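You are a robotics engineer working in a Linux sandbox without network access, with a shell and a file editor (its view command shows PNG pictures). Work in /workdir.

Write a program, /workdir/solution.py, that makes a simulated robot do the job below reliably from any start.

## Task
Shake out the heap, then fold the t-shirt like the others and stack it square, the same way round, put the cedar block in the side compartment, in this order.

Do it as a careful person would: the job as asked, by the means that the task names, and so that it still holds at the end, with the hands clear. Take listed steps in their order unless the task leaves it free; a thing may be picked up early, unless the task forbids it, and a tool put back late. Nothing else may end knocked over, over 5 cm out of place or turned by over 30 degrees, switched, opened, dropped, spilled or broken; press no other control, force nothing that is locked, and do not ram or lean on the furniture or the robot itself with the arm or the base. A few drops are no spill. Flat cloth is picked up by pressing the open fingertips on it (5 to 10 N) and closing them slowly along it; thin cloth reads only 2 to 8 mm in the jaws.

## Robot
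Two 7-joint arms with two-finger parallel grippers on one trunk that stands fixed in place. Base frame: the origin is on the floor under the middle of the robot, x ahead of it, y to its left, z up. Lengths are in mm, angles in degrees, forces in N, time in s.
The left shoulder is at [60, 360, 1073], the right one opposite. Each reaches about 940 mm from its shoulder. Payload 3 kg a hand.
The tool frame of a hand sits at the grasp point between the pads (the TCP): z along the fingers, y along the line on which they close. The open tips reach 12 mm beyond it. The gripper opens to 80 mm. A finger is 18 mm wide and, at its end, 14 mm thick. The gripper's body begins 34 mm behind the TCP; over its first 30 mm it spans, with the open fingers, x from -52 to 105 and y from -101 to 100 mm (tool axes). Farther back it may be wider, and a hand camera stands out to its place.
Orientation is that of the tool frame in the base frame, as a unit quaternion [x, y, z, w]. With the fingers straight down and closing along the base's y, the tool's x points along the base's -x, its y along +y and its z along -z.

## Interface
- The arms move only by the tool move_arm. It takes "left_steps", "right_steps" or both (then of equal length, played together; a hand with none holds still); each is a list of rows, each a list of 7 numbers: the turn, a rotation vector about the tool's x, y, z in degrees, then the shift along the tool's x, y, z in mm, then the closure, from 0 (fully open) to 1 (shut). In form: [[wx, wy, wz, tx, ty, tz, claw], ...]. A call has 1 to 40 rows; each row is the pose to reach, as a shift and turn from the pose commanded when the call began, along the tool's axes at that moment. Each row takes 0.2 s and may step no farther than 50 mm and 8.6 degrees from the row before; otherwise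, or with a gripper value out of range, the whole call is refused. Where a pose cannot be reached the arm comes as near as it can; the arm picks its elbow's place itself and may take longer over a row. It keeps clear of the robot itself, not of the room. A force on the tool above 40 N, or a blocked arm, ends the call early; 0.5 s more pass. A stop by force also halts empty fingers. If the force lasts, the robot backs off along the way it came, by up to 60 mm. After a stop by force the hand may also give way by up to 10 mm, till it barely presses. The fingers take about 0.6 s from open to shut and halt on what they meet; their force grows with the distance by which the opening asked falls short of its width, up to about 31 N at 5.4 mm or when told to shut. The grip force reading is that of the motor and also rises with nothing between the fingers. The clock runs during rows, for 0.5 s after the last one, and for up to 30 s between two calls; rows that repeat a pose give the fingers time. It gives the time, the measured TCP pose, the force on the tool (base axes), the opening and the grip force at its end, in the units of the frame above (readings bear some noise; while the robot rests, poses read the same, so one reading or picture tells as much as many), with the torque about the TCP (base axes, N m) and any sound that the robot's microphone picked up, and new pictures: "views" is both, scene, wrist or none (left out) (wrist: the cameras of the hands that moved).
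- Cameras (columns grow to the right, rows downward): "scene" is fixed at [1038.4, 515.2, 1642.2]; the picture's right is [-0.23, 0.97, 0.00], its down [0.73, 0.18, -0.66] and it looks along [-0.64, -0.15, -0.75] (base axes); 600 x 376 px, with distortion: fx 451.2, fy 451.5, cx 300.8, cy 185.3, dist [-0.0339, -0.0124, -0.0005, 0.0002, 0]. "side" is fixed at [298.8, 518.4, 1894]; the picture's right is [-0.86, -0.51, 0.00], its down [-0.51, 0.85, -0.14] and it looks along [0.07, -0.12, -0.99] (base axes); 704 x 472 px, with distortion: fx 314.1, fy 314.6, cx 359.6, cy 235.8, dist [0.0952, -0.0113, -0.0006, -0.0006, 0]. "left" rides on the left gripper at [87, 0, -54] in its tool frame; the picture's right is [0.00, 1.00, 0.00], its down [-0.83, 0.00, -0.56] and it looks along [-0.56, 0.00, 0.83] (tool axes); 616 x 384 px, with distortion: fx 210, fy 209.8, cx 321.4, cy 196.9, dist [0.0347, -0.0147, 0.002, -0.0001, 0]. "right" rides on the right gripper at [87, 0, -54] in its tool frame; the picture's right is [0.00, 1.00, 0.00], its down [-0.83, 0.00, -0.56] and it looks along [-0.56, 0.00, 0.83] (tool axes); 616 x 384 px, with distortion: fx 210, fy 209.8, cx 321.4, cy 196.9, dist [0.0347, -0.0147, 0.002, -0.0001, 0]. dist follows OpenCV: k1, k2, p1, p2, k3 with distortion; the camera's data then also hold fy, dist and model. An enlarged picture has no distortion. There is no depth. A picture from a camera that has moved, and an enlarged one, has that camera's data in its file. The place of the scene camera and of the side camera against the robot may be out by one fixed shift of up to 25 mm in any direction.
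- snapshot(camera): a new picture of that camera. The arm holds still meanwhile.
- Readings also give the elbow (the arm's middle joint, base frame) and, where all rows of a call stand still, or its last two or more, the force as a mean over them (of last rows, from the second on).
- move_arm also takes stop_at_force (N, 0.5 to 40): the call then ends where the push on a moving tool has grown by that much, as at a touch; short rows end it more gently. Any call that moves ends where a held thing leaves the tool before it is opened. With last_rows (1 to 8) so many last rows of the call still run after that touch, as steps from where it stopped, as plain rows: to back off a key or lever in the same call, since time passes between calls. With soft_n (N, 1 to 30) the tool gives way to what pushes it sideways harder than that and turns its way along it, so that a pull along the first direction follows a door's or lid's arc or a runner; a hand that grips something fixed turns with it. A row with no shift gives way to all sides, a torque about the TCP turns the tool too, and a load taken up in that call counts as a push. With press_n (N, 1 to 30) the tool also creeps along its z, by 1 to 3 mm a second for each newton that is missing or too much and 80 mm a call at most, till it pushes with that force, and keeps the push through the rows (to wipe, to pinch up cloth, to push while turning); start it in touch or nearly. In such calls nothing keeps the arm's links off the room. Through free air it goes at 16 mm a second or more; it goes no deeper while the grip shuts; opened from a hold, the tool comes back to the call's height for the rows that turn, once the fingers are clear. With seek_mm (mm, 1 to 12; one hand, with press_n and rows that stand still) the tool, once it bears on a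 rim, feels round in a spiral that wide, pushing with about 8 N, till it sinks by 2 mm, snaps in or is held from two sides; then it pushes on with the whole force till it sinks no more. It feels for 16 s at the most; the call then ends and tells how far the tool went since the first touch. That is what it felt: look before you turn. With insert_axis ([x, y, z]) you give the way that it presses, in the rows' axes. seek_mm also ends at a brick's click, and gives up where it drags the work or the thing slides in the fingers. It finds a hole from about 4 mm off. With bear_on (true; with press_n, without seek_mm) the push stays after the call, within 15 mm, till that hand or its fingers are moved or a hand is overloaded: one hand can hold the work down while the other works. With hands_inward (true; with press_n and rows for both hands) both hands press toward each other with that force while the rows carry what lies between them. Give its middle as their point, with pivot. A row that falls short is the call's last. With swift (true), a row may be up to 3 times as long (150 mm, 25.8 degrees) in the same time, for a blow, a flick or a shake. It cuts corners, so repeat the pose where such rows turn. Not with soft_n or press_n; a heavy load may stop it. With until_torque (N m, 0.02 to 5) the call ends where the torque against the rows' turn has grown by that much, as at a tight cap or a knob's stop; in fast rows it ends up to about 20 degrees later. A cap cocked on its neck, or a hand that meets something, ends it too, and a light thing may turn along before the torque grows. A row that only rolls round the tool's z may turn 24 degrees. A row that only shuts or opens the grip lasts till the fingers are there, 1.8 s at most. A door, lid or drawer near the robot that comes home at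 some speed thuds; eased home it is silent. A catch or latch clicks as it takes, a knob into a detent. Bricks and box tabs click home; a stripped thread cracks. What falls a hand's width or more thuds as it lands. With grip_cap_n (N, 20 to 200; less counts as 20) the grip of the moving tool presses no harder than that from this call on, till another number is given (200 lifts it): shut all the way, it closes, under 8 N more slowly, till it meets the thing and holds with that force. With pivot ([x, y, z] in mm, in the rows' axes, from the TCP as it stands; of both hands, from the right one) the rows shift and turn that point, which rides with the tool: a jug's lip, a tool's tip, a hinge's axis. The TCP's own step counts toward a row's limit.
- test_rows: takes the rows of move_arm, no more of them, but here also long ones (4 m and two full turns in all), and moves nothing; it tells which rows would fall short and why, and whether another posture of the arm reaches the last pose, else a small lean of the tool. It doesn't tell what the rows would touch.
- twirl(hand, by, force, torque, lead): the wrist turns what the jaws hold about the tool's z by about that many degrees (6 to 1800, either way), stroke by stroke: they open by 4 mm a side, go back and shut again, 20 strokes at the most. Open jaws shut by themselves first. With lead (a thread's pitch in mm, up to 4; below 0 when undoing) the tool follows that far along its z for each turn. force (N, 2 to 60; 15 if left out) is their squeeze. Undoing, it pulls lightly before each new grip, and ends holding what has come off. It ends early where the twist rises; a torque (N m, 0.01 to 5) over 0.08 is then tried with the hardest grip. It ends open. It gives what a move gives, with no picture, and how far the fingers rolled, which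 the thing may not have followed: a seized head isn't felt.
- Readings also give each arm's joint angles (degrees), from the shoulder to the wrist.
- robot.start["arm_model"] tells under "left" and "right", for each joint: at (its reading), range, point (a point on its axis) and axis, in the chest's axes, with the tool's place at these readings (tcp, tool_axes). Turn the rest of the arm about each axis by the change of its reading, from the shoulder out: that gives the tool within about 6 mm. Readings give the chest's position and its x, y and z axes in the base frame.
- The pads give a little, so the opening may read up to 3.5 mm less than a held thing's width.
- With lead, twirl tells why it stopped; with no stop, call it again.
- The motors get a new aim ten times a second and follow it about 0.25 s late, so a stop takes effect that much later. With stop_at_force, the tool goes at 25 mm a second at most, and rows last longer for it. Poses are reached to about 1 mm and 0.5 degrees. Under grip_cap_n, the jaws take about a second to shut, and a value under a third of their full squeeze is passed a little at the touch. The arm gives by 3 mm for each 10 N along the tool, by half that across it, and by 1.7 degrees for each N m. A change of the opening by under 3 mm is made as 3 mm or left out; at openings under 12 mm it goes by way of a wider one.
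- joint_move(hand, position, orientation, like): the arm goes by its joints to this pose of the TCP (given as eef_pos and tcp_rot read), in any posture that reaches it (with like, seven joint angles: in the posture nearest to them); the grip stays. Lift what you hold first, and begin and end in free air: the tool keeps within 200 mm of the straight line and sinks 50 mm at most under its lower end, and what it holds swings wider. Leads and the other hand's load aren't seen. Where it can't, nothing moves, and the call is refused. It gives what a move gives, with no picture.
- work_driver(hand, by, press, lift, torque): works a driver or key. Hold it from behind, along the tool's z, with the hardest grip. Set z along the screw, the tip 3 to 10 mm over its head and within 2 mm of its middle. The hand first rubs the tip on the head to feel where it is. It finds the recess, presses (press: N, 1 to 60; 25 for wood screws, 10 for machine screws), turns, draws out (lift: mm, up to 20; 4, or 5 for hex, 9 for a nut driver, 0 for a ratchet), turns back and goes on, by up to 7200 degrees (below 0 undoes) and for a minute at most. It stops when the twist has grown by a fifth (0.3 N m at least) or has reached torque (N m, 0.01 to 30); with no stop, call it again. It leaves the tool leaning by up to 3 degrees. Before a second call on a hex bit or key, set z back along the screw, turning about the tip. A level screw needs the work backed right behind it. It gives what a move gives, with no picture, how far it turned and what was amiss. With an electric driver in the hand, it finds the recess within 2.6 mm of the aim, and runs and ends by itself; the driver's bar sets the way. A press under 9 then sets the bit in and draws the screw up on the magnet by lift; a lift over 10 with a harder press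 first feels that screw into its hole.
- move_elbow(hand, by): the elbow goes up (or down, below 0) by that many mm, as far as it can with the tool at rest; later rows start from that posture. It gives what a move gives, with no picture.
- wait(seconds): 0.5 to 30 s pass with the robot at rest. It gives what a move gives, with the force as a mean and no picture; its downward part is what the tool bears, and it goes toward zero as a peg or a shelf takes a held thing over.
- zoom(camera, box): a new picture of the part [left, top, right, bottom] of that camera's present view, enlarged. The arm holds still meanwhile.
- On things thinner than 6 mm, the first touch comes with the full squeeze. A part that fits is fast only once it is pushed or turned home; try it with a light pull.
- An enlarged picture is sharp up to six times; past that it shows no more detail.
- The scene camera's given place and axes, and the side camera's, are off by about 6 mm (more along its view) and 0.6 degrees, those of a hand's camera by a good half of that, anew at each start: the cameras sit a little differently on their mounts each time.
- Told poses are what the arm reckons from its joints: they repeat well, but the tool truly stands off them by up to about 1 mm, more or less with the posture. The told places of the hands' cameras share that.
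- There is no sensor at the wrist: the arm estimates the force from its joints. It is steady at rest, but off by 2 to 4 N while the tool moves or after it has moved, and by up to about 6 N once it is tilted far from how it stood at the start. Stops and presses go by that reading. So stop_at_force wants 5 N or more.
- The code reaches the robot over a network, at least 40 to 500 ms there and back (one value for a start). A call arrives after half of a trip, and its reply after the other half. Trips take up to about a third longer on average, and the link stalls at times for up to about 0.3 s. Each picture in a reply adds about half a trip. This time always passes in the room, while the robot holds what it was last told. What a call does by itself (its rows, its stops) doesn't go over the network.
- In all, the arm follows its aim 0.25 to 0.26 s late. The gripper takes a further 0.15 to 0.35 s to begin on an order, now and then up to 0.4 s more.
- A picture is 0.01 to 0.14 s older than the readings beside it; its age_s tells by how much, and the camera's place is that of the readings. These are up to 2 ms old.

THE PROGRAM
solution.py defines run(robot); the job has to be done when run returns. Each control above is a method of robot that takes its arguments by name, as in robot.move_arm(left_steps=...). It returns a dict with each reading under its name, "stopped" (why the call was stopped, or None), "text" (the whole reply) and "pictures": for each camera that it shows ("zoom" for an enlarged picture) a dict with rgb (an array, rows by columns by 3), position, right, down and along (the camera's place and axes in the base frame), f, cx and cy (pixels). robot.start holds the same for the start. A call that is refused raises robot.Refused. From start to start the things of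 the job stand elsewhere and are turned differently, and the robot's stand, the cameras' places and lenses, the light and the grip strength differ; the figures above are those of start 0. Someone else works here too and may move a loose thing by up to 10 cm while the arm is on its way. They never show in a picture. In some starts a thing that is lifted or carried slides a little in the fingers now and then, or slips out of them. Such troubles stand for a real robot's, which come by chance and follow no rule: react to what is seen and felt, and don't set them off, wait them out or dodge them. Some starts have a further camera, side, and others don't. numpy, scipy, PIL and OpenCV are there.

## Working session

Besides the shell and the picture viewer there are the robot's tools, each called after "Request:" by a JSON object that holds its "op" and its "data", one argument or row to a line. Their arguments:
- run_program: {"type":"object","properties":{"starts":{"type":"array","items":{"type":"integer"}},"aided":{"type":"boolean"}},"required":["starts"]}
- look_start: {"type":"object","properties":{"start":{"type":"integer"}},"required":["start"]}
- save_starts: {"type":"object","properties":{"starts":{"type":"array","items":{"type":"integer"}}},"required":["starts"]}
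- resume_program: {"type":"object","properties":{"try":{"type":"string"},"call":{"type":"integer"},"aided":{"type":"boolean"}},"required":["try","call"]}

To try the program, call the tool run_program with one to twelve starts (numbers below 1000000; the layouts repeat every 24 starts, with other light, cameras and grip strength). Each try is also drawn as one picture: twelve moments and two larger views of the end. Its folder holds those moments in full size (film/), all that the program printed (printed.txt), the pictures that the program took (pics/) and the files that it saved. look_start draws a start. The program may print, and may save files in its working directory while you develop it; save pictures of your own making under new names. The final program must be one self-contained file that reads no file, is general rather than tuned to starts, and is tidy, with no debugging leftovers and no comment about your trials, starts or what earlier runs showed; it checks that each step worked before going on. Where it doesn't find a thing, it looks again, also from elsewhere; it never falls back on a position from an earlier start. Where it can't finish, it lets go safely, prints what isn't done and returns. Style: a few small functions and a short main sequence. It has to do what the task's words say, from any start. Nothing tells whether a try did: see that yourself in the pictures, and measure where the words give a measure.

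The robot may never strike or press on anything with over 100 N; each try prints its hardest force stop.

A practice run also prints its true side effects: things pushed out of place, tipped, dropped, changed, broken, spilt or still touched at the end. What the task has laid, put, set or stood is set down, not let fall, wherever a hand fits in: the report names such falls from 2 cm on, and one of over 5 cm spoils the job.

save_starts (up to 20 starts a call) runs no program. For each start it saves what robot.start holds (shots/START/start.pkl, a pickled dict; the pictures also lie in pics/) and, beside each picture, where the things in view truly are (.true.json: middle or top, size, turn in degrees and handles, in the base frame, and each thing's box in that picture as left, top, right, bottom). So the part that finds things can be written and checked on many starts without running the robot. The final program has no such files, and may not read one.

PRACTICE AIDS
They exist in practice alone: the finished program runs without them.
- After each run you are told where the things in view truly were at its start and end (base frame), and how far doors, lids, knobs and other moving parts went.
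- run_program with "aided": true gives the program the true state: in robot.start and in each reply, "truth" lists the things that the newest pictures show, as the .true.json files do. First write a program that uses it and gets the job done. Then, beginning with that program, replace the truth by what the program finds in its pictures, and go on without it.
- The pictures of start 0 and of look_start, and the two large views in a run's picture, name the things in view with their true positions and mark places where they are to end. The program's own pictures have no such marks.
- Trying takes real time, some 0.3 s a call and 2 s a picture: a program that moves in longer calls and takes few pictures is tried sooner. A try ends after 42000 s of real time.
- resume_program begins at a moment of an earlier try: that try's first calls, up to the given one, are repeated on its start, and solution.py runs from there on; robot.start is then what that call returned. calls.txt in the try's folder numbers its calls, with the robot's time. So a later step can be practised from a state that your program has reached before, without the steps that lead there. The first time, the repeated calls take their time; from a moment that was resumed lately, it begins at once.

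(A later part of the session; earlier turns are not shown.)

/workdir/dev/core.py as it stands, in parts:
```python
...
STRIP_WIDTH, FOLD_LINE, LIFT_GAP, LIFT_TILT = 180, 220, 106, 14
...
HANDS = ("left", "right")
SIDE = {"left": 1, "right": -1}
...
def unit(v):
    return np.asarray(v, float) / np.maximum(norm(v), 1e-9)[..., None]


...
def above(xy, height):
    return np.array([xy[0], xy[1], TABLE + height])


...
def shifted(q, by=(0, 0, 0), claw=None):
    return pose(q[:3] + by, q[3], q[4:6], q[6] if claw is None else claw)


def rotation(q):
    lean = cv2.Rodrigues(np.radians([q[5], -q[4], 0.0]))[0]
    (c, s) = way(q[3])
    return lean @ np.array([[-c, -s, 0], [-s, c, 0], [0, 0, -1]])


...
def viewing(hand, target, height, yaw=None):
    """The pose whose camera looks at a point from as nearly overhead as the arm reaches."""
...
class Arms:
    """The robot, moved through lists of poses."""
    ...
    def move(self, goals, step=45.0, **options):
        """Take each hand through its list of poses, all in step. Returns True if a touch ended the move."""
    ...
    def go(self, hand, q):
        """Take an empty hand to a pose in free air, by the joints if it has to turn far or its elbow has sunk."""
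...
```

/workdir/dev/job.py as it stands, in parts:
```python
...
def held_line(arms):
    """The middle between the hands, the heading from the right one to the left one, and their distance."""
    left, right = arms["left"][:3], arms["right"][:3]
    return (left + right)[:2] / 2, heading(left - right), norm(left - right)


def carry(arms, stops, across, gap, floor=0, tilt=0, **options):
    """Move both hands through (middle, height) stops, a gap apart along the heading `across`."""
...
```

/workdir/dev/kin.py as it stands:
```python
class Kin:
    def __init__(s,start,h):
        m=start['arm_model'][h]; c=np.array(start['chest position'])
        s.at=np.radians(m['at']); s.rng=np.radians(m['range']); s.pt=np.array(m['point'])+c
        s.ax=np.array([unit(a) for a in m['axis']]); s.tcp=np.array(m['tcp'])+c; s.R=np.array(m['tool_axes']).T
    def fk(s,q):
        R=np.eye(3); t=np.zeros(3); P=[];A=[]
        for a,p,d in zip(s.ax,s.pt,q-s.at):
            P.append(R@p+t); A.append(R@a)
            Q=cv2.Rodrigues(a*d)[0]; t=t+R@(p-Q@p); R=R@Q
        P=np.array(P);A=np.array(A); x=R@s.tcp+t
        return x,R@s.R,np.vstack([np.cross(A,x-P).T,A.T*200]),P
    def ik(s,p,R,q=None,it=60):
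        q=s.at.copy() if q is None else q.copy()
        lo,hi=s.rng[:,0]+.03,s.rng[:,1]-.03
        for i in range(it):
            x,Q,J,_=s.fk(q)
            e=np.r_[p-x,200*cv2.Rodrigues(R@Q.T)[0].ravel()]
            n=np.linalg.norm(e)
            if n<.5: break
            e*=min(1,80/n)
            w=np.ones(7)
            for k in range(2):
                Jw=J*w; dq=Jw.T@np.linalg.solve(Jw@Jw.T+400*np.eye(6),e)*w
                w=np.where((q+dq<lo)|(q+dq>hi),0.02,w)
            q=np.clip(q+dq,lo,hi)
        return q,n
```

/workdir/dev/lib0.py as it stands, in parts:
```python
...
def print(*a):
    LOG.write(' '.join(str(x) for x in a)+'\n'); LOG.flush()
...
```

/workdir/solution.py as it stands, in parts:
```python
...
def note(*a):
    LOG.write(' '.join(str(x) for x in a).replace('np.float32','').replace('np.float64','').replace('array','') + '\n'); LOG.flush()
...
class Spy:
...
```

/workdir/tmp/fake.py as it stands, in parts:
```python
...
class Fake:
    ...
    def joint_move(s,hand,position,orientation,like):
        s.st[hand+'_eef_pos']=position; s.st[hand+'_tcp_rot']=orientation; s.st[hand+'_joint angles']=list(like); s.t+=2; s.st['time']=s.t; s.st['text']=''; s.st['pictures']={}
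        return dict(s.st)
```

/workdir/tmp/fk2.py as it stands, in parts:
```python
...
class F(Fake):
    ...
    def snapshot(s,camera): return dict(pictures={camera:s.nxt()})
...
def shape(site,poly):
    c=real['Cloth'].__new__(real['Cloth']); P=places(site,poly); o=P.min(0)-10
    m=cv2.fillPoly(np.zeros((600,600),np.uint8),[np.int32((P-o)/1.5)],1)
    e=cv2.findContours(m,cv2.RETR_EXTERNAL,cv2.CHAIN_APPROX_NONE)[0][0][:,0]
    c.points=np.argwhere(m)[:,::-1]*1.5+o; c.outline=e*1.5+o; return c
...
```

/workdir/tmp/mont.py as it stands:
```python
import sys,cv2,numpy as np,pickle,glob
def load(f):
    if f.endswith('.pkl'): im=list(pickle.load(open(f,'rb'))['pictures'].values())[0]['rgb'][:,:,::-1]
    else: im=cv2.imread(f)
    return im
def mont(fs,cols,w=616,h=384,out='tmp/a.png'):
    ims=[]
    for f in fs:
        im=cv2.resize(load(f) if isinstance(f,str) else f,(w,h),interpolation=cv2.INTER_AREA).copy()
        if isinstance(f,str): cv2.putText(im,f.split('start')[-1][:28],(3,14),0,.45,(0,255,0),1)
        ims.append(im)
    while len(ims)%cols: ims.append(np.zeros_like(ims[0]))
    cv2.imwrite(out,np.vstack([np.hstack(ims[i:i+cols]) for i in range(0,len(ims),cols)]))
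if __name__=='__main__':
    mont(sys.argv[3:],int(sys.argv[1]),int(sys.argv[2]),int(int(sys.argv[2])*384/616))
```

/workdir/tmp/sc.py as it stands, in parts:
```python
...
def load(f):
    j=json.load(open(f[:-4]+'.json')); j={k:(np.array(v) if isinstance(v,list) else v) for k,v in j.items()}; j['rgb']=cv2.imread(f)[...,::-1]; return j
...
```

```bash
cd /workdir && cat runs/016_start120/log.txt | cut -c1-230; grep -h "^band" runs/016*/log.txt runs/015*/log.txt runs/014*/log.txt
```

```text
  #1 snapshot left [[751, 103, 781], [817, 93, 781], [859, 88, 785], [668, 107, 781]] [857  41 781] 0.24 853.0
  #2 snapshot right [[751, 103, 781], [817, 93, 781], [859, 88, 785], [668, 107, 781]] [857  41 781] 0.24 853.0
  #3 t=2.4 (12) 5 L[ 678  397 1181] F[ 0 -1  0] o80.1 j[ -2  26  -1  64  -1 108  -3] R[ 678 -399 1182] F[0 0 1] o80.1 j[  6  26 -14  64   4 108  -6] 
  #4 snapshot left [[751, 103, 781], [817, 93, 781], [859, 88, 785], [668, 107, 781]] [857  41 781] 0.24 853.0
  #5 snapshot right [[751, 103, 781], [817, 93, 781], [859, 88, 785], [668, 107, 781]] [857  41 781] 0.24 853.0
  #6 t=5.5 (29) 6 L[ 676  399 1184] F[1 0 0] o80.1 j[ 6 10 -9 90 -3 80 82] R[ 652  -52 1196] F[0 0 1] o80.1 j[25 27 -2 63 11 96 24] 
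  #7 snapshot left [[751, 103, 781], [817, 93, 781], [859, 88, 785], [668, 107, 781]] [857  41 781] 0.24 853.0
  #8 snapshot right [[751, 103, 781], [817, 93, 781], [859, 88, 785], [668, 107, 781]] [857  41 781] 0.24 853.0
  #9 t=9.8 (49) 9 L[  -3  986 1144] F[ 0 -1 -1] o80.1 j[-62  39 -56  64  27 110 -15] R[ 677 -398 1183] F[-1  1  2] o80.1 j[  7  26 -15  64   4 108  -7] 
  #10 snapshot left [[751, 103, 781], [817, 93, 781], [859, 88, 785], [668, 107, 781]] [857  41 781] 0.24 853.0
  #11 snapshot right [[751, 103, 781], [817, 93, 781], [859, 88, 785], [668, 107, 781]] [857  41 781] 0.24 853.0
  #12 zoom left [[751, 103, 781], [817, 93, 781], [859, 88, 785], [668, 107, 781]] [857  41 781] 0.24 853.0
tray 0.135 [ 78.9 881.  320.5]
blocks (0.61, ([512.5, 285.5,  40. ])) (0.27, ([621. , 110.5,  50. ])) (0.17, ([852., 338.,  20.])) (0.44, ([509. , 278.5,  40. ])) (0.13, ([271. , 852.5,  50. ])) (0.29, ([621. , 110.5,  50. ]))
bench [ 78.9 881.  320.5] [ 52.4 894.1 412.5] [777.4 122.4] [512.5 285.5  40. ]
site [ 656.9  118.5   41.5  430.5  496.  -101.1] [  7 -14  78  83 260 241  27 188 143   2 132 228 221 200 293   1  23  -5 -19  42]
  #13 t=29.8 (150) joint_move L[ 675  156 1261] F[ 1 -1 -1] o80.1 j[20 21 -2 62  1 97  0] 
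  #14 zoom left [[751, 103, 781], [817, 93, 781], [859, 88, 785], [668, 107, 781]] [857  41 781] 0.24 853.0
  #15 t=31.6 (158) 4 L[769 119 924] F[-1  0  2] o80.1 j[19 45  0 72  0 62  0] 
  #16 t=32.6 (178) 2 L[768 118 859] F[ 1 -1  0] o80.1 j[19 50  0 74  0 56  0] 
  #17 t=34.7 (298) 1 L[768 118 822] F[0 0 1] o80.1 j[19 54  0 73  0 53  0] 
  #18 t=37.4 (437) 1 L[768 118 823] F[1 0 0] o8.6 j[19 54  0 73  0 53  0] 
site [789.8 -30.2 120.8] [ 72 208  10  10   6  98 125]
  #19 move_arm None [[752, 130, 1106], [801, 132, 1109], [823, 133, 1283], [732, 72, 1199]] [ 873  105 1282] 0.15 1383.0
  #19 t=40.8 (605) 12 L[ 769  118 1349] F[ 0 -1  0] o8.6 j[18 26  1 51  0 73  0] 
  #20 move_arm None [[758, 136, 1103], [802, 126, 1108], [824, 134, 1283], [728, 70, 1199]] [ 875  108 1282] 0.14 1383.0
  #20 t=43.8 (744) 8 L[ 769  118 1349] F[-1  0  1] o8.6 j[18 26  2 51  0 73  0] 
  #21 move_arm None [[753, -1, 840], [788, -24, 841], [830, -14, 1008], [712, -60, 937]] [872 -41 992] 0.14 1115.0
  #21 t=46.6 (930) 11 L[ 791  -29 1083] F[ 0 -1  0] o8.6 j[26 47  4 51 -4 63  2] 
  #22 move_arm None [[714, 88, 782], [758, 95, 787], [706, 212, 802], [578, 135, 788]] [740 159 814] 0.19 844.0
  #22 t=49.8 (1242) 12 L[634 231 813] F[ 2 -1  6] o8.6 j[ 12  30   1 121   0  26 -15] 
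  #23 t=51.9 (1538) 1 L[635 231 814] F[2 0 2] o23.7 j[ 12  29   1 121   0  26 -15] 
  #24 t=53.9 (1662) 4 L[633 231 940] F[ 2  0 -1] o80.1 j[ 12  15   1 120   0  42 -16] 
  #25 t=57.8 (1693) joint_move L[  -4  987 1141] F[-1 -1  1] o80.1 j[-93  29  -4  64   2 105  -1] 
  #26 t=59.8 (1701) 6 R[ 694   40 1075] F[-1  1  0] o80.1 j[32 40  1 59  0 80  0] 
  #27 zoom right [[710, 105, 782], [755, 118, 787], [696, 232, 802], [566, 142, 788]] [736 182 809] 0.2 855.0
tip right [739.8 125.7]
  #28 t=61.6 (1710) 2 R[713 104 930] F[1 0 0] o40.0 j[34 47  2 72 -2 45  1] 
  #29 t=63.2 (1759) 4 R[740 127 804] F[-1  0  2] o40.0 j[35 70  2 51 -2 44  1] 
  #30 t=67.0 (2073) 8 R[742 129 802] F[-1  1 10] o3.1 j[34 71  2 48 -2 46  1] 
site [697.2 209.3 -57.7] [ 46  38 119  33  99 141 786 183]
  #31 move_arm None [[733, 215, 1078], [761, 138, 1338], [709, 161, 1008], [839, 170, 852]] [737 141 912] 0.13 1354.0
  #31 t=70.6 (2235) 13 R[ 740  131 1344] F[ 1  0 -2] o3.1 j[34 33  4 55 -4 39  2] 
  #32 move_arm None [[782, 203, 1073], [760, 136, 1340], [721, 159, 1004], [775, 97, 850]] [727 160 910] 0.12 1354.0
  #32 t=73.3 (2362) 8 R[ 739  130 1345] F[ 0  0 -2] o3.1 j[33 32  4 56 -4 38  2] 
  #33 move_arm None [[743, 267, 1001], [717, 218, 1273], [687, 217, 936], [736, 160, 784]] [700 213 842] 0.11 1287.0
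  #33 t=75.1 (2481) 5 R[ 698  210 1280] F[ 1  2 -1] o3.1 j[38 37  6 53 -5 41  2] 
  #34 move_arm None [[915, 23, 782], [887, -58, 977], [753, 113, 791], [733, 194, 781]] [717 207 799] 0.3 990.0
  #34 t=78.7 (2633) 13 R[870 -61 991] F[0 2 0] o3.1 j[ 18  56   4  52  -4  48 -20] 
  #35 t=82.7 (2767) joint_move L[ 739  163 1059] F[ 2 -1  1] o80.1 j[17 40 -1 59  0 92  0] 
  #36 zoom left [[915, 23, 782], [887, -58, 977], [753, 113, 791], [733, 194, 781]] [717 207 799] 0.3 991.0
tip left [769.6 292.8]
  #37 t=85.0 (2831) 3 L[770 291 932] F[0 0 1] o40.0 j[ 9 37 -4 85  3 58 -2] 
  #38 t=87.2 (2921) 4 L[769 294 805] F[ 0 -1  0] o40.0 j[ 8 49 -4 86  3 46 -2] 
  #39 t=95.2 (3327) 8 L[771 293 796] F[ 0 -2  8] o7.3 j[ 8 50 -3 85  4 45 -2] 
site [356.3 611.6 -10.1] [199  67  80  67 168  61 208]
  #40 move_arm None [[885, 56, 939], [896, -75, 1199], [720, 96, 983], [724, 322, 1081]] [ 734  278 1121] 0.3 1213.0
  #40 t=98.5 (3496) 10 L[ 767  313 1204] F[ 0 -1  0] o3.6 j[ 6 31 -4 55  2 91 -2] R[ 875  -80 1209] F[1 0 0] o3.1 j[ 17  44   4  48  -3  50 -22] 
  #41 move_arm None [[443, 527, 933], [433, 398, 1193], [375, 599, 948], [455, 826, 1086]] [ 440  781 1125] 0.29 1211.0
  #41 t=102.4 (3594) 16 L[ 490  793 1208] F[ 0 -1  1] o3.6 j[-24   7 -23  90   3  80 -78] R[ 418  393 1209] F[1 0 0] o3.1 j[61 38  6 55 -5 54 50] 
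  #42 t=105.3 (3673) 2 L[ 498  836 1210] F[ 1 -4 -1] o3.6 j[-28  16 -24  80   6  83 -82] R[ 411  352 1210] F[1 3 1] o3.1 j[60 35  6 56 -4 67 49] stopped in row 2 (left hand): the force on the tool changed by as much as was asked; 
taut 416 492
  #43 t=106.2 (3705) 1 L[ 497  832 1209] F[ 1 -2 -1] o3.6 j[-27  15 -24  81   6  83 -82] R[ 412  357 1209] F[ 0  3 -2] o2.9 j[60 35  6 56 -4 65 49] 
  #44 move_arm None [[490, 530, 965], [426, 359, 1195], [405, 578, 1004], [474, 838, 1083]] [ 454  796 1141] 0.27 1214.0
  #44 t=108.5 (3797) 8 L[ 497  831 1211] F[-2 -3  1] o3.6 j[-28  14 -23  81   6  82 -81] R[ 412  356 1213] F[-1  2  2] o2.9 j[60 35  7 55 -5 65 49] 
  #45 move_arm None [[462, 529, 782], [524, 339, 885], [413, 573, 784], [561, 823, 790]] [548 778 836] 0.33 908.0
  #45 t=112.2 (3951) 15 L[595 811 905] F[ 1 -4  0] o3.6 j[-26  37 -16  93  13  49 -78] R[511 341 904] F[-1  2  3] o2.9 j[54 62  6 50 -6 57 42] 
  #46 t=113.3 (3986) 1 L[594 812 904] F[ 1 -2  1] o23.7 j[-26  37 -16  93  13  49 -78] 
  #47 t=115.4 (4030) 4 L[ 593  810 1034] F[1 0 2] o80.1 j[-26  28 -18  87   9  64 -76] 
  #48 t=117.2 (4069) 6 L[ 491  658 1047] F[1 0 1] o80.1 j[ -9  11 -28 107   4  84  -3] 
  #49 zoom left [[448, 500, 781], [524, 338, 885], [394, 544, 783], [587, 767, 796]] [569 677 791] 0.36 898.0
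tip left [455.  603.8]
  #50 t=118.7 (4103) 2 L[455 603 935] F[ 0 -1  0] o40.0 j[ -6  -2 -26 143  -1  38   0] 
  #51 t=120.2 (4148) 4 L[455 604 803] F[ 1 -1  2] o40.0 j[-10  19 -19 143  18  20 -13] 
  #52 t=123.5 (4242) 8 L[455 605 794] F[0 0 7] o2.1 j[-11  21 -17 142  19  18 -14] 
site [647.7 530.  171.3] [114  20  40   4  32 142 287   0  -1]
  #53 move_arm None [[554, 301, 963], [528, 338, 1243], [402, 608, 1183], [506, 611, 853]] [ 501  660 1103] 0.2 1257.0
  #53 t=127.8 (4350) 11 L[ 454  611 1254] F[ 2  0 -1] o2.1 j[ -6 -20 -22 112  -7  84   6] R[ 512  336 1256] F[ 0  1 -1] o2.9 j[53 37  7 51 -6 56 42] 
  #54 move_arm None [[472, 371, 964], [467, 421, 1244], [441, 709, 1188], [542, 677, 852]] [ 552  727 1101] 0.2 1258.0
  #54 t=129.7 (4405) 6 L[ 497  696 1256] F[ 2 -2  1] o2.1 j[ -6  -4 -30  96  -2  84 -25] R[ 453  418 1258] F[1 0 0] o2.9 j[61 40  4 54 -4 35 69] 
  #55 move_arm None [[492, 380, 955], [458, 367, 1240], [452, 713, 1197], [524, 670, 862]] [ 530  764 1098] 0.17 1254.0
  #55 t=133.0 (4493) 3 L[ 504  747 1257] F[ 1 -4 -1] o2.1 j[-10   5 -33  87   3  86 -32] R[ 445  367 1256] F[-1  5  0] o3.1 j[59 34  5 56 -4 54 67] stopped in row 3 (right hand): the force on the tool changed by as much as was ask
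taut 291 384
  #56 t=133.8 (4514) 1 L[ 503  742 1257] F[ 1 -4  0] o2.1 j[ -9   4 -33  88   2  86 -31] R[ 447  370 1257] F[0 3 0] o2.9 j[59 36  5 54 -4 55 67] 
  #57 move_arm None [[491, 372, 956], [459, 370, 1242], [449, 710, 1198], [526, 673, 860]] [ 530  764 1098] 0.17 1256.0
  #57 t=136.3 (4558) 8 L[ 502  742 1257] F[ 0 -3  1] o2.1 j[-10   4 -32  88   2  86 -31] R[ 446  370 1259] F[1 4 1] o2.9 j[59 36  5 52 -4 56 67] 
  #58 move_arm None [[551, 345, 784], [282, 395, 782], [327, 721, 781], [644, 633, 781]] [488 771 782] 0.89 806.0
  #58 t=144.5 (4744) 23 L[329 766 802] F[ 0 -3  0] o2.1 j[-119   39   56  136  -64   34   -1] R[273 402 800] F[0 4 0] o2.9 j[72 65  4 57 -4 55 80] 
  #59 t=145.8 (4800) 1 L[330 766 802] F[2 0 0] o24.2 j[-119   39   56  135  -64   34   -2] R[274 402 801] F[1 1 0] o23.9 j[72 65  4 57 -4 55 80] 
  #60 t=148.2 (4848) 4 L[329 764 841] F[1 1 1] o24.2 j[-140   72   81  135  -86   70    5] R[273 400 861] F[1 1 0] o23.9 j[ 67  59  12  60 -12  59  83]  left hand out of reach, approached as far as the arm can: row 2 (row 2: the a
  #61 t=149.9 (4852) 3 L[328 764 932] F[-1  0  0] o79.8 j[-144   69   94  135  -75   76    2] R[274 399 930] F[0 0 1] o79.8 j[ 67  54  13  59 -12  65  82] 
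  #62 t=152.9 (4859) 11 R[ 675 -397 1186] F[-1  0  2] o79.8 j[  3  26  -9  64   2 108  -5] 
  #63 t=157.1 (4869) joint_move L[ 510  588 1215] F[ 1 -1  1] o79.8 j[-27   5   0  89   0 107   0] 
  #64 zoom left [[559, 333, 782], [286, 394, 729], [307, 677, 781], [637, 636, 781]] [460 756 782] 0.87 805.0
flat 0.87 [439.9 559.6  81. ]
  #65 zoom left [[559, 333, 782], [286, 394, 729], [307, 677, 781], [637, 636, 781]] [460 756 782] 0.87 805.0
band [37 57 31 14 10  3 -3 -5 -5 -4 -1  0  0 -4 -5  3  5  6  6  6  6 10 12  8]
neck [460.9 768.1  83.8] [552.4 339.1] [291.4 408.1] 270 396
ends {'left': ([370.9, 739. ]), 'right': ([338.1, 399.5])}
  #66 t=160.0 (4879) 5 L[370 738 934] F[ 3 -1  0] o39.8 j[-38   2 -12 139   0  39  34] 
  #68 t=162.9 (4886) 10 R[336 384 937] F[1 0 1] o39.8 j[ 58  53  19  60 -15  63  -9] 
  #69 t=164.4 (4899) 4 L[372 739 803] F[ 0 -1  1] o39.8 j[-40  21  -9 138   9  21  28] R[339 401 803] F[0 1 1] o39.8 j[ 61  70  17  49 -16  57 -10] 
  #70 t=168.9 (5017) 8 L[372 740 794] F[0 1 7] o2.1 j[-41  23  -9 138  10  20  27] R[339 403 796] F[0 1 8] o2.3 j[ 62  72  16  48 -16  56 -10] 
  #71 move_arm None [[523, 335, 785], [308, 374, 771], [328, 690, 781], [622, 636, 782]] [432 759 796] 0.8 859.0
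  #71 t=170.1 (5050) 10 L[372 739 858] F[ 1 -1  2] o2.1 j[-38  13 -12 140   7  26  29] R[339 405 861] F[0 0 3] o2.1 j[ 60  62  17  58 -17  52  -8] stopped in row 3 (left hand): the arm was blocked (arm near the other arm); the com
Traceback (most recent call last):
  File "solution.py", line 1087, in run
    fold_sides(bench, inspect_flat(bench), strip)
    ~~~~~~~~~~^^^^^^^^^^^^^^^^^^^^^^^^^^^^^^^^^^^
  File "solution.py", line 904, in fold_sides
    gap = hang_out(arms, strip[:2], strip[2], 440, 420)
  File "solution.py", line 776, in hang_out
    carry(arms, [(here, height)], now, gap - 10)
    ~~~~~^^^^^^^^^^^^^^^^^^^^^^^^^^^^^^^^^^^^^^^
  File "solution.py", line 768, in carry
    arms.move(goals, **options)
    ~~~~~~~~~^^^^^^^^^^^^^^^^^^
  File "solution.py", line 242, in move
    raise Failure(stopped)
<run_path>.Failure: stopped in row 3 (left hand): the arm was blocked (arm near the other arm); the commanded pose is now the measured one

band [37 57 31 14 10  3 -3 -5 -5 -4 -1  0  0 -4 -5  3  5  6  6  6  6 10 12  8]
band [-17  -5  44  82  63  85  84  16 -15 -11  -7   0   1  37  67  38  20  15   0  -1   0  -1  -3  -4]
band [ -4  15  20  49  29   2  12  -5  27  55  65  56  57   9  -7 -14  -8   1   0  44  46  22  12   7]
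band [-12  19  39  34  19   3  -2 -10  -2   0  -4   2  27  31  22   0  -2  10   5   4  15  44  44  38]
band [-15  -4  34  43  21   2 -11  -8  -2  -3  15  29  63  34  10  -4  -7  -5  -2   3  47  57  29  15]
band [ -8  -6  41  53  41  57  60  39  18 -10 -14  -7   0   7  18  47  38  31  17   6  -2  -4  -8  -5]
band [ 15  48  54  44  53  22 -11 -24 -14  -6  -3  16  61  67  46  27  12  -2  -7 -10  -6   0  -1   0]
band [-14 -12  14  48  37  24  22   9  10   0  -5  -5  -6  -4  37  53  45  25  16   5   1  -4  -1   0]
band [-44 -32 -27   7  41  42  12   3 -11  -9  -8  -6  -5   2  28  45  42  17   3   0  -4  -1   8   4]
```

```bash
cd /workdir && python3 tmp/cl.py 2>&1 | cut -c1-220; cat tmp/lib.py; python3 - <<'E'
import pickle
st=pickle.load(open('/workdir/shots/1/start.pkl','rb'))
print(st.keys()); print(st['arm_model']['left']); print(st['arm_model']['right'])
E
```

```text
014_start101 113 #106  [(113, 'neck', 'wrist'), (113, 'wrist', 'neck'), (113, 'wrist', 'wrist')] 2 50
014_start102 153 #103  [(153, 'wrist', 'neck'), (156, 'neck', 'wrist'), (156, 'wrist', 'wrist')] 2 27
014_start102 153 #104 BLOCK [(153, 'wrist', 'neck'), (156, 'neck', 'wrist'), (156, 'wrist', 'wrist')] 2 27
014_start104 157 #40  [(157, 'fore', 'palm'), (226, 'fore', 'neck'), (240, 'fore', 'wrist')] -24 15
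014_start107 380 #6  [(380, 'wrist', 'palm'), (389, 'fore', 'palm'), (451, 'wrist', 'neck')] 17 15
014_start110 103 #107  [(103, 'neck', 'wrist'), (103, 'wrist', 'neck'), (103, 'wrist', 'wrist')] 1 78
014_start111 167 #68  [(167, 'palm', 'wrist'), (176, 'palm', 'fore'), (186, 'wrist', 'neck')] 3 18
014_start112 109 #100 BLOCK [(109, 'neck', 'wrist'), (109, 'wrist', 'neck'), (109, 'wrist', 'wrist')] 16 78
014_start112 100 #101 BLOCK [(100, 'neck', 'wrist'), (100, 'wrist', 'neck'), (101, 'wrist', 'wrist')] 16 77
014_start112 105 #102 BLOCK [(105, 'neck', 'wrist'), (105, 'wrist', 'neck'), (105, 'wrist', 'wrist')] 16 76
014_start112 105 #103 BLOCK [(105, 'neck', 'wrist'), (105, 'wrist', 'neck'), (105, 'wrist', 'wrist')] 16 76
014_start118 103 #103  [(103, 'wrist', 'neck'), (103, 'wrist', 'wrist'), (104, 'neck', 'wrist')] 1 59
014_start96 113 #54  [(113, 'fore', 'neck'), (130, 'fore', 'wrist'), (136, 'fore', 'palm')] -28 5
014_start97 143 #100 BLOCK [(143, 'neck', 'wrist'), (143, 'wrist', 'neck'), (143, 'wrist', 'wrist')] 1 70
014_start97 136 #101 BLOCK [(136, 'neck', 'wrist'), (136, 'wrist', 'neck'), (136, 'wrist', 'wrist')] 1 70
014_start97 136 #102 BLOCK [(136, 'neck', 'wrist'), (136, 'wrist', 'neck'), (136, 'wrist', 'wrist')] 1 70
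014_start97 136 #103 BLOCK [(136, 'neck', 'wrist'), (136, 'wrist', 'neck'), (136, 'wrist', 'wrist')] 1 70
014_start98 205 #34  [(205, 'palm', 'wrist'), (227, 'palm', 'fore'), (246, 'wrist', 'neck')] 4 11
014_start99 150 #59 BLOCK [(150, 'base', 'palm'), (182, 'base', 'wrist'), (186, 'base', 'neck')] 66 29
014_start99 150 #62 BLOCK [(150, 'base', 'palm'), (186, 'base', 'wrist'), (190, 'base', 'neck')] 62 29
014_start99 150 #63 BLOCK [(150, 'base', 'palm'), (186, 'base', 'wrist'), (190, 'base', 'neck')] 65 29
014_start99 150 #65 BLOCK [(150, 'base', 'palm'), (186, 'base', 'wrist'), (190, 'base', 'neck')] 69 29
014_start99 150 #66 BLOCK [(150, 'base', 'palm'), (186, 'base', 'wrist'), (190, 'base', 'neck')] 69 29
014_start99 150 #67 BLOCK [(150, 'base', 'palm'), (186, 'base', 'wrist'), (190, 'base', 'neck')] 69 29
014_start99 150 #68 BLOCK [(150, 'base', 'palm'), (186, 'base', 'wrist'), (190, 'base', 'neck')] 69 29
014_start99 132 #72 BLOCK [(132, 'base', 'palm'), (169, 'base', 'neck'), (169, 'base', 'wrist')] 37 45
014_start99 132 #73 BLOCK [(132, 'base', 'palm'), (169, 'base', 'neck'), (169, 'base', 'wrist')] 37 45
014_start99 132 #74 BLOCK [(132, 'base', 'palm'), (169, 'base', 'neck'), (169, 'base', 'wrist')] 37 45
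014_start99 132 #75 BLOCK [(132, 'base', 'palm'), (169, 'base', 'neck'), (169, 'base', 'wrist')] 37 45
016_start120 165 #52  [(165, 'fore', 'palm'), (165, 'wrist', 'palm'), (242, 'fore', 'neck')] -17 6
016_start120 204 #60 BLOCK [(204, 'base', 'wrist'), (204, 'upper', 'wrist'), (205, 'base', 'fore')] 81 12
016_start120 202 #71 BLOCK [(202, 'base', 'palm'), (246, 'fore', 'neck'), (258, 'fore', 'wrist')] -12 17
016_start121 189 #32  [(189, 'fore', 'palm'), (210, 'elb', 'palm'), (241, 'upper', 'palm')] -17 6
016_start122 196 #34  [(196, 'palm', 'wrist'), (221, 'palm', 'fore'), (245, 'wrist', 'neck')] 2 10
016_start124 185 #34  [(185, 'palm', 'wrist'), (201, 'palm', 'fore'), (223, 'wrist', 'neck')] 2 12
016_start125 190 #34  [(190, 'palm', 'wrist'), (215, 'palm', 'fore'), (233, 'neck', 'wrist')] 3 11
016_start126 150 #70  [(150, 'fore', 'palm'), (205, 'fore', 'neck'), (220, 'fore', 'wrist')] 9 23
016_start128 122 #98 BLOCK [(122, 'neck', 'fore'), (125, 'wrist', 'fore'), (130, 'neck', 'wrist')] 0 7
016_start130 185 #122  [(185, 'wrist', 'palm'), (241, 'neck', 'fore'), (263, 'wrist', 'neck')] -4 -25
016_start131 166 #95 BLOCK [(166, 'neck', 'fore'), (169, 'wrist', 'fore'), (170, 'neck', 'wrist')] 4 38
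016_start131 163 #97  [(163, 'neck', 'fore'), (163, 'wrist', 'fore'), (164, 'neck', 'wrist')] 3 38
016_start134 180 #34  [(180, 'palm', 'wrist'), (206, 'palm', 'fore'), (219, 'wrist', 'neck')] 2 13
016_start135 156 #50  [(156, 'wrist', 'palm'), (216, 'fore', 'palm'), (229, 'wrist', 'neck')] 4 5
016_start139 149 #101  [(149, 'fore', 'neck'), (149, 'wrist', 'neck'), (153, 'fore', 'wrist')] 22 -2
import sys,re,glob,pickle,os; sys.path[:0]=['/workdir','/workdir/tmp']; os.chdir('/workdir')
exec(open('dev/core.py').read()); exec(open('dev/see.py').read())
np.set_printoptions(precision=1, suppress=True, linewidth=200)
def note(*a): pass
from mont import mont
def shots(run,key,back,starts=None):
    for d in sorted(glob.glob(f'runs/{run}_start*')):
        n=int(d.split('start')[1])
        if starts and n not in starts: continue
        z=[]
        for l in open(d+'/log.txt'):
            m=re.match(r'  #(\d+) (zoom|snapshot)',l)
            if m: z.append(int(m[1]))
            if l.startswith(key):
                r=pickle.load(open(glob.glob(f'{d}/{z[-back]:03d}_*.pkl')[0],'rb'))
                t=next((t for t in r.get('truth') or [] if t['name']=='yellow t-shirt'),None)
                yield f'{n}/{z[-back]}',list(r['pictures'].values())[0],t,l
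class View:
    def __init__(s,pic,c,half,w,name=''):
        s.p=Plan(pic,c,half,2*half/w); s.im=np.ascontiguousarray(np.uint8(s.p.rgb[...,::-1]*s.p.seen[...,None])[::-1,::-1].swapaxes(0,1)[...].swapaxes(0,1).swapaxes(0,1)); s.w=s.im.shape[0]
        cv2.putText(s.im,name,(3,14),0,.5,(0,255,0),1)
    def px(s,q): a=(np.array(q)[...,:2]-s.p.xy[0,0])/s.p.cell; return np.int32(np.round(s.w-1-a[...,::-1]))
    def dot(s,q,col=(255,0,0),r=4): cv2.circle(s.im,s.px(q),r,col,1)
    def line(s,q,col=(255,0,0),closed=False): cv2.polylines(s.im,[s.px(q)],closed,col,1)
    def text(s,t,y=30): cv2.putText(s.im,t,(3,y),0,.45,(255,255,255),1)
    def truth(s,t):
        for q in t['own_corners']+[t['neck']]: s.dot(q,(255,255,255),3)
dict_keys(['stopped', 'text', 'time', 'left_eef_pos', 'left_tcp_rot', 'left_ft_force', 'left_moment', 'left_opening', 'left_grip_force', 'left_joint angles', 'left_elbow', 'right_eef_pos', 'right_tcp_rot', 'right_ft_force', 'right_moment', 'right_opening', 'right_grip_force', 'right_joint angles', 'right_elbow', 'chest position', 'chest axes', 'pictures', 'arm_model'])
{'at': [30.6, -2.61, 5.34, 126.22, 0.29, 56.38, 35.73], 'range': [[-164.0, 164.0], [-99.0, 99.0], [-164.0, 164.0], [6.0, 174.0], [-164.0, 164.0], [-33.0, 179.0], [-209.0, 119.0]], 'point': [[60.0, 360.0, 0.0], [60.0, 360.0, 0.0], [47.6, 367.3, 315.7], [114.3, 319.0, 319.4], [410.6, 105.0, 175.5], [410.6, 105.0, 175.5], [482.0, 53.6, 68.5]], 'axis': [[0.0, 0.0, -1.0], [0.509, 0.8608, 0.0], [0.0392, -0.0232, -0.999], [0.5868, 0.8097, 0.0042], [-0.6757, 0.4868, 0.5536], [0.5845, 0.8114, 0.0], [0.0, 0.0001, 1.0]], 'slides': [False, False, False, False, False, False, False], 'tcp': [482.0, 53.5, -31.5], 'tool_axes': [[-1.0, 0.0007, 0.0], [0.0007, 1.0, -0.0001], [0.0, -0.0001, -1.0]]}
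{'at': [-2.88, -15.19, 1.02, 137.62, 0.43, 57.69, -2.07], 'range': [[-164.0, 164.0], [-99.0, 99.0], [-164.0, 164.0], [6.0, 174.0], [-164.0, 164.0], [-33.0, 179.0], [-209.0, 119.0]], 'point': [[60.0, -360.0, 0.0], [60.0, -360.0, 0.0], [-22.7, -355.8, 305.0], [56.9, -358.4, 326.6], [425.0, -371.2, 190.3], [425.0, -371.2, 190.3], [512.7, -374.3, 83.1]], 'axis': [[0.0, 0.0, 1.0], [0.0502, 0.9987, 0.0], [-0.2617, 0.0131, 0.9651], [0.0331, 0.9994, -0.0046], [0.8435, -0.0304, -0.5363], [0.0372, 0.9993, 0.0018], [-0.002, 0.0018, -1.0]], 'slides': [False, False, False, False, False, False, False], 'tcp': [512.5, -374.1, -16.9], 'tool_axes': [[-1.0, 0.0011, 0.002], [0.0011, 1.0, 0.0018], [-0.002, 0.0018, -1.0]]}
```

```bash
cd /workdir && ls runs/016_start120 runs/016_start120/film runs/016_start120/pics | head -80; grep -n "blocked\|other arm" -r runs/*/log.txt runs/*/printed.txt runs/*/calls.txt 2>/dev/null | cut -c1-400 | head -20
```

```text
runs/016_start120:
001_left.pkl
002_right.pkl
004_left.pkl
005_right.pkl
007_left.pkl
008_right.pkl
010_left.pkl
011_right.pkl
012_leftz.pkl
014_leftz.pkl
027_rightz.pkl
036_leftz.pkl
049_leftz.pkl
064_leftz.pkl
065_leftz.pkl
calls.txt
film
film.png
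log.txt
pics
printed.txt
solution.py

runs/016_start120/film:
00_0s.png
01_30s.png
02_41s.png
03_50s.png
04_71s.png
05_79s.png
06_95s.png
07_108s.png
08_128s.png
09_136s.png
10_153s.png
11_170s.png

runs/016_start120/pics:
000_left.json
000_left.png
000_right.json
000_right.png
000_scene.json
000_scene.png
000_side.json
000_side.png
001_left.json
001_left.png
002_right.json
002_right.png
004_left.json
004_left.png
005_right.json
005_right.png
008_left.json
008_left.png
009_right.json
009_right.png
011_left.json
011_left.png
012_right.json
012_right.png
013_zoom.json
013_zoom.png
017_zoom.json
017_zoom.png
023_scene.json
023_scene.png
024_scene.json
024_scene.png
025_scene.json
025_scene.png
026_scene.json
026_scene.png
032_zoom.json
032_zoom.png
037_scene.json
037_scene.png
038_scene.json
runs/007_start30/log.txt:10:STOP stopped in row 12 (right hand): the arm was blocked; the commanded pose is now the measured one
runs/014_start102/log.txt:144:  #104 t=240.9 (5807) 11 L[658 208 798] F[ 1 -1  2] o6.6 j[ 13  36   2 112  -2  32 -49] R[715  90 797] F[-2  1  0] o7.6 j[ 19  70  27  53 -19  58 -68] stopped in row 1 (left hand): the arm was blocked (arm near the other arm); the commanded pose is now the meas
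runs/014_start102/log.txt:157:<run_path>.Failure: stopped in row 1 (left hand): the arm was blocked (arm near the other arm); the commanded pose is now the measured one
runs/014_start112/log.txt:139:  #100 t=201.0 (4655) 4 L[639  62 909] F[-7 10 -9] o39.9 j[ 13  30  16 103 -10  49 -30] R[684 -30 910] F[  7 -12   6] o39.9 j[-22  72  78  84 -70  80 -58]  left hand out of reach, approached as far as the arm can: row 1 (row 1: the arm would meet the other arm; short by 26.0 mm and 0.0 degrees) right hand out of reach, approached as far as the arm can: row 1 (row 1: t
runs/014_start112/log.txt:140:  #101 t=201.8 (4658) 4 L[639  62 902] F[-9 11 -6] o39.9 j[ 13  30  16 103 -11  48 -29] R[684 -30 903] F[  6 -12   6] o39.9 j[-21  73  77  84 -70  79 -58]  left hand out of reach, approached as far as the arm can: row 1 (row 1: the arm would meet the other arm; short by 18.0 mm and 0.0 degrees) right hand out of reach, approached as far as the arm can: row 1 (row 1: t
runs/014_start112/log.txt:141:  #102 t=202.6 (4661) 4 L[638  61 890] F[-8 12 -7] o39.9 j[ 13  31  16 104 -11  47 -29] R[684 -30 892] F[  6 -13   6] o39.9 j[-21  73  76  84 -70  78 -58]  left hand out of reach, approached as far as the arm can: row 1 (row 1: the arm would meet the other arm; short by 14.0 mm and 0.0 degrees) right hand out of reach, approached as far as the arm can: row 1 (row 1: t
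runs/014_start112/log.txt:142:  #103 t=203.3 (4664) 3 L[638  62 890] F[-3 -1 -2] o39.9 j[ 13  31  16 104 -11  46 -29] R[683 -30 892] F[ 1  1 -1] o39.9 j[-21  73  76  84 -70  78 -58] stopped in row 1 (left hand): the arm was blocked (hand on the other arm); the commanded pose is now the measu left hand out of reach, approached as far as the arm can: row 1 (row 1: the arm would meet the other arm; s
runs/014_start112/log.txt:155:<run_path>.Failure: stopped in row 1 (left hand): the arm was blocked (hand on the other arm); the commanded pose is now the measured one
runs/014_start97/log.txt:140:  #100 t=232.9 (5393) 9 R[712  55 922] F[ 3  0 -1] o40.1 j[  0  73  70  57 -64  84 -59]  right hand out of reach, approached as far as the arm can: row 9 (row 9: the arm would meet the other arm; short by 12.0 mm and 3.0 degrees)
runs/014_start97/log.txt:141:  #101 t=234.6 (5400) 1 R[712  52 922] F[1 1 0] o40.1 j[  0  73  70  58 -64  83 -59]  right hand out of reach, approached as far as the arm can: row 1 (row 1: the arm would meet the other arm; short by 11.0 mm and 3.0 degrees)
runs/014_start97/log.txt:142:  #102 t=235.8 (5404) 1 R[712  54 920] F[ 1  0 -1] o40.1 j[  0  73  70  58 -64  83 -59]  right hand out of reach, approached as far as the arm can: row 1 (row 1: the arm would meet the other arm; short by 11.0 mm and 2.0 degrees)
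runs/014_start97/log.txt:143:  #103 t=236.7 (5407) 1 R[712  54 920] F[ 1  0 -1] o40.1 j[  0  73  70  58 -64  83 -59]  right hand out of reach, approached as far as the arm can: row 1 (row 1: the arm would meet the other arm; short by 11.0 mm and 2.0 degrees)
runs/014_start99/log.txt:89:  #59 t=141.3 (4213) 23 L[275 805 810] F[ 0 -7 -1] o3.1 j[-136   50   66  133  -73   46   40] R[242 406 806] F[3 6 2] o3.9 j[ 60  67  29  58 -31  58  34]  left hand out of reach, approached as far as the arm can: row 23 (row 23: the arm would meet the other arm; short by 12.0 mm and 0.0 degrees)
runs/014_start99/log.txt:92:  #62 t=145.6 (4336) 4 L[268 803 855] F[0 0 0] o24.1 j[-132   29   62  138  -48   34   26]  left hand out of reach, approached as far as the arm can: row 2 (row 2: the arm would meet the other arm; short by 8.0 mm and 0.0 degrees)
runs/014_start99/log.txt:93:  #63 t=147.9 (4404) 3 L[268 803 909] F[0 0 1] o79.8 j[-131   11   65  141  -18   33    6]  left hand out of reach, approached as far as the arm can: row 3 (row 3: the arm would meet the other arm; short by 19.0 mm and 0.0 degrees)
runs/014_start99/log.txt:95:  #65 t=150.1 (4463) 5 L[294 779 964] F[1 2 0] o79.8 j[-130   -8   69  139    9   44  -14]  left hand out of reach, approached as far as the arm can: row 1 (row 1: the arm would meet the other arm; short by 23.0 mm and 2.0 degrees)
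runs/014_start99/log.txt:96:  #66 t=151.0 (4481) 4 L[294 779 965] F[1 2 0] o79.8 j[-130   -8   69  139    9   44  -13]  left hand out of reach, approached as far as the arm can: row 1 (row 1: the arm would meet the other arm; short by 81.0 mm and 7.0 degrees)
runs/014_start99/log.txt:97:  #67 t=151.8 (4499) 4 L[294 779 965] F[1 2 0] o79.8 j[-130   -8   69  139    9   44  -13]  left hand out of reach, approached as far as the arm can: row 1 (row 1: the arm would meet the other arm; short by 81.0 mm and 7.0 degrees)
runs/014_start99/log.txt:98:  #68 t=152.7 (4519) 4 L[294 779 965] F[1 2 0] o79.8 j[-130   -8   69  139    9   44  -13]  left hand out of reach, approached as far as the arm can: row 1 (row 1: the arm would meet the other arm; short by 81.0 mm and 7.0 degrees)
runs/014_start99/log.txt:105:  #72 t=157.4 (4630) 13 R[239 403 841] F[2 0 1] o3.9 j[ 51  67  45  64 -47  61  40]  right hand out of reach, approached as far as the arm can: row 2 (row 2: the arm would meet the other arm; short by 42.0 mm and 3.0 degrees)
```

```bash
cd /workdir && ls runs/016_start120/pics | tail -4; python3 - <<'E'
import cv2,glob,numpy as np
a=cv2.imread(sorted(glob.glob('runs/016_start120/pics/*scene.png'))[-1]); b=cv2.imread('runs/016_start120/film/11_170s.png')
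print(a.shape,b.shape)
a=cv2.resize(a,None,fx=1.6,fy=1.6); b=cv2.resize(b,(a.shape[1],int(b.shape[0]*a.shape[1]/b.shape[1])))
cv2.imwrite('tmp/a.png',np.vstack([a,b]))
E
grep -n "^site" runs/016_start128/log.txt; grep -h "#71 \|#98 " runs/016_start120/calls.txt runs/016_start128/calls.txt | cut -c1-300; tail -3 runs/016_start120/calls.txt | cut -c1-600
```

```text
075_zoom.json
075_zoom.png
082_scene.json
082_scene.png
(376, 600, 3) (400, 640, 3)
16:site [ 531.3 -185.6   69.5  497.4  437.8 -113.7] [  1  31 102 164 244  -6 307 370   0  25 130 201 193 361  88 116  63  48  20  40]
23:site [543.9 -26.1 -95.8] [208  74 133  62  77  79 630]
40:site [541.3 -27.4 -96. ] [205  68 164  65  82 162 631 229]
55:site [517.8 501.1 -29.5] [109 145 114  82 132 152 137]
76:site [790.6 385.  163.7] [103  37 124  21  55 206 135  37  33]
121:site [ 486.   436.4 -113.2] [ 28 135 202 195 344  54 118  53  36  27  40]
68 164.4 s move_arm
69 168.9 s move_arm
70 170.1 s move_arm
```

View /workdir/tmp/a.png

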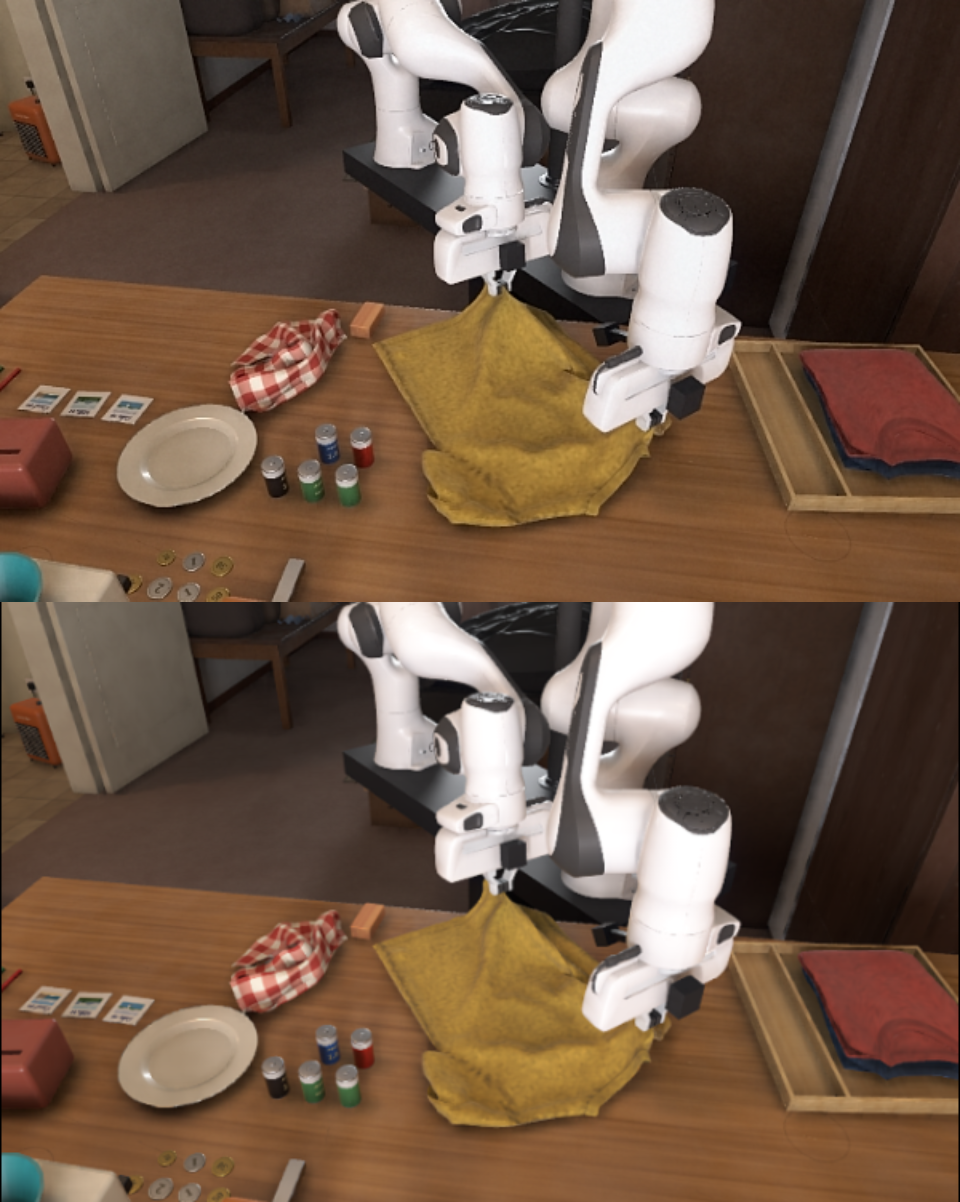

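```bash
cd /workdir && cat build.sh; cp dev/core.py dev/core_016.py; cp dev/see.py dev/see_016.py; cp dev/job.py dev/job_016.py
cat > dev/p1.py <<'E'

exec("""class Kin:
    def __init__(s,start,h):
        m=start['arm_model'][h]; c=np.array(start['chest position'])
        s.at=np.radians(m['at']); s.pt=np.array(m['point'])+c
        s.ax=np.array([unit(a) for a in m['axis']]); s.tcp=np.array(m['tcp'])+c; s.R=np.array(m['tool_axes']).T
    def fk(s,q):
        R=np.eye(3); t=np.zeros(3)
        for a,p,d in zip(s.ax,s.pt,np.radians(q)-s.at):
            Q=cv2.Rodrigues(a*d)[0]; t=t+R@(p-Q@p); R=R@Q
        return R@s.tcp+t,R@s.R
""")
FILM = False
def run(robot):
    K = {h: Kin(robot.start, h) for h in HANDS}
    robot = Spy(robot); arms = Arms(robot)
    rest = {h: viewing(h, above((640, 400 * SIDE[h]), 0), 480, 0) for h in HANDS}
    def home():
        try: arms.move({h: [shifted(arms[h], -100 * rotation(arms[h])[:, 2])] for h in HANDS})
        except Failure as f: note('F', f)
        for h in ('right', 'left'): arms.go(h, rest[h])
    def put(J):
        for h in HANDS:
            x, R = K[h].fk(J[h]); x[2] += 8
            arms.reply = robot.joint_move(hand=h, position=(x - 130 * R[:, 2]).tolist(), like=[float(a) for a in J[h]], orientation=Rotation.from_matrix(R).as_quat().tolist())
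        arms.move({h: [shifted(arms[h], 130 * rotation(arms[h])[:, 2])] for h in HANDS}, step=35)
    global check_hold
    check_hold = lambda *a: None
    def elbow(h, by):
        arms.reply = robot.move_elbow(hand=h, by=by); note(arms.reply['text'][:300], arms.reply[h + '_elbow'])
    def lift128():
        here, now, gap = held_line(arms)
        carry(arms, [(here, 100)], now, gap + 3, tilt=LIFT_TILT, step=25)
        carry(arms, [(here, 296)], now, gap + 3, tilt=LIFT_TILT, step=30)
    def lift120():
        here, now, gap = held_line(arms)
        carry(arms, [(here, 440)], now, gap - 10)
    A = {'left': [51, 41, 0, 106, -19, 23, 47], 'right': [10, 30, 6, 119, 7, 42, -150]}
    B = {'left': [-41, 23, -9, 138, 10, 20, 27], 'right': [62, 72, 16, 48, -16, 56, -10]}
    home()
    for name, J, lift in (('A', A, lift128), ('B', B, lift120)):
        note('=====', name)
        try:
            put(J)
            for k in range(4):
                try: lift(); note('OK'); break
                except Failure as f:
                    note('FAIL', f); note(arms.reply['text'][:900]); robot.snapshot(camera='scene')
                    if k == 1: elbow('right', -30)
                    if k == 2: elbow('left', -30)
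            for h in HANDS: elbow(h, -30); elbow(h, -30); elbow(h, 200)
        except Exception: note(traceback.format_exc())
        home()
E
sh build.sh dev/p1.py && python3 -c "import ast;ast.parse(open('solution.py').read())"
```

```text
cd /workdir; cat dev/core.py dev/see.py dev/dbg.py dev/job.py $1 > solution.py
```

Request:
{"op": "run_program", "data": {
  "starts": [11],
  "aided": true
}}

```text
start 11: the program ran to its end; ended at 81 s after 49 calls; force stops 0; side effects: none; picture: runs/017_start11/film.png
truly, at the start (base frame, mm): yellow t-shirt middle [637.0, -725.0, 806.0], its own corners (two of the hem, then the upper outer ends) [[620.0, -716.0, 781.0], [647.0, -777.0, 781.0], [664.0, -816.0, 785.0], [581.0, -644.0, 781.0]], the middle of its top edge [623.0, -839.0, 781.0], 24% lying open; cedar block middle [565.0, -395.0, 791.0], turned -82.0 degrees; side compartment top [701.0, 216.0, 785.0], turned -84.0 degrees; checked napkin middle [685.0, -467.0, 803.0], its own corners [[775.0, -499.0, 807.0], [705.0, -538.0, 796.0], [673.0, -545.0, 794.0], [614.0, -427.0, 780.0]], 25% lying open
truly, at the end (base frame, mm): yellow t-shirt middle [637.0, -725.0, 806.0], its own corners (two of the hem, then the upper outer ends) [[620.0, -716.0, 781.0], [647.0, -777.0, 781.0], [664.0, -816.0, 785.0], [581.0, -644.0, 781.0]], the middle of its top edge [623.0, -839.0, 781.0], 24% lying open; cedar block middle [565.0, -395.0, 791.0], turned -82.0 degrees; side compartment top [701.0, 216.0, 785.0], turned -84.0 degrees; folded t-shirt middle [681.0, 357.0, 816.0], turned -83.0 degrees; checked napkin middle [685.0, -467.0, 803.0], its own corners [[775.0, -499.0, 807.0], [705.0, -538.0, 796.0], [673.0, -545.0, 794.0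], [614.0, -427.0, 780.0]], 25% lying open; folded t-shirt middle [686.0, 364.0, 795.0], turned -86.0 degrees; linen tray middle [689.0, 329.0, 791.0], turned -84.0 degrees; battery middle [840.0, -385.0, 805.0], turned 161.0 degrees; battery middle [840.0, -340.0, 805.0], turned -48.0 degrees; rechargeable battery middle [900.0, -385.0, 805.0], turned -180.0 degrees; battery middle [900.0, -430.0, 805.0], turned -157.0 degrees; rechargeable battery middle [900.0, -340.0, 805.0], turned -71.0 degrees
truly, parts that move: sorting table middle drawer slides from 0 (shut) to 288 (open) mm: 0 at the start, 0 to 0 on the way, 0 at the end; sorting table left drawer slides from 0 (shut) to 288 (open) mm: 0 at the start, 0 to 0 on the way, 0 at the end
```

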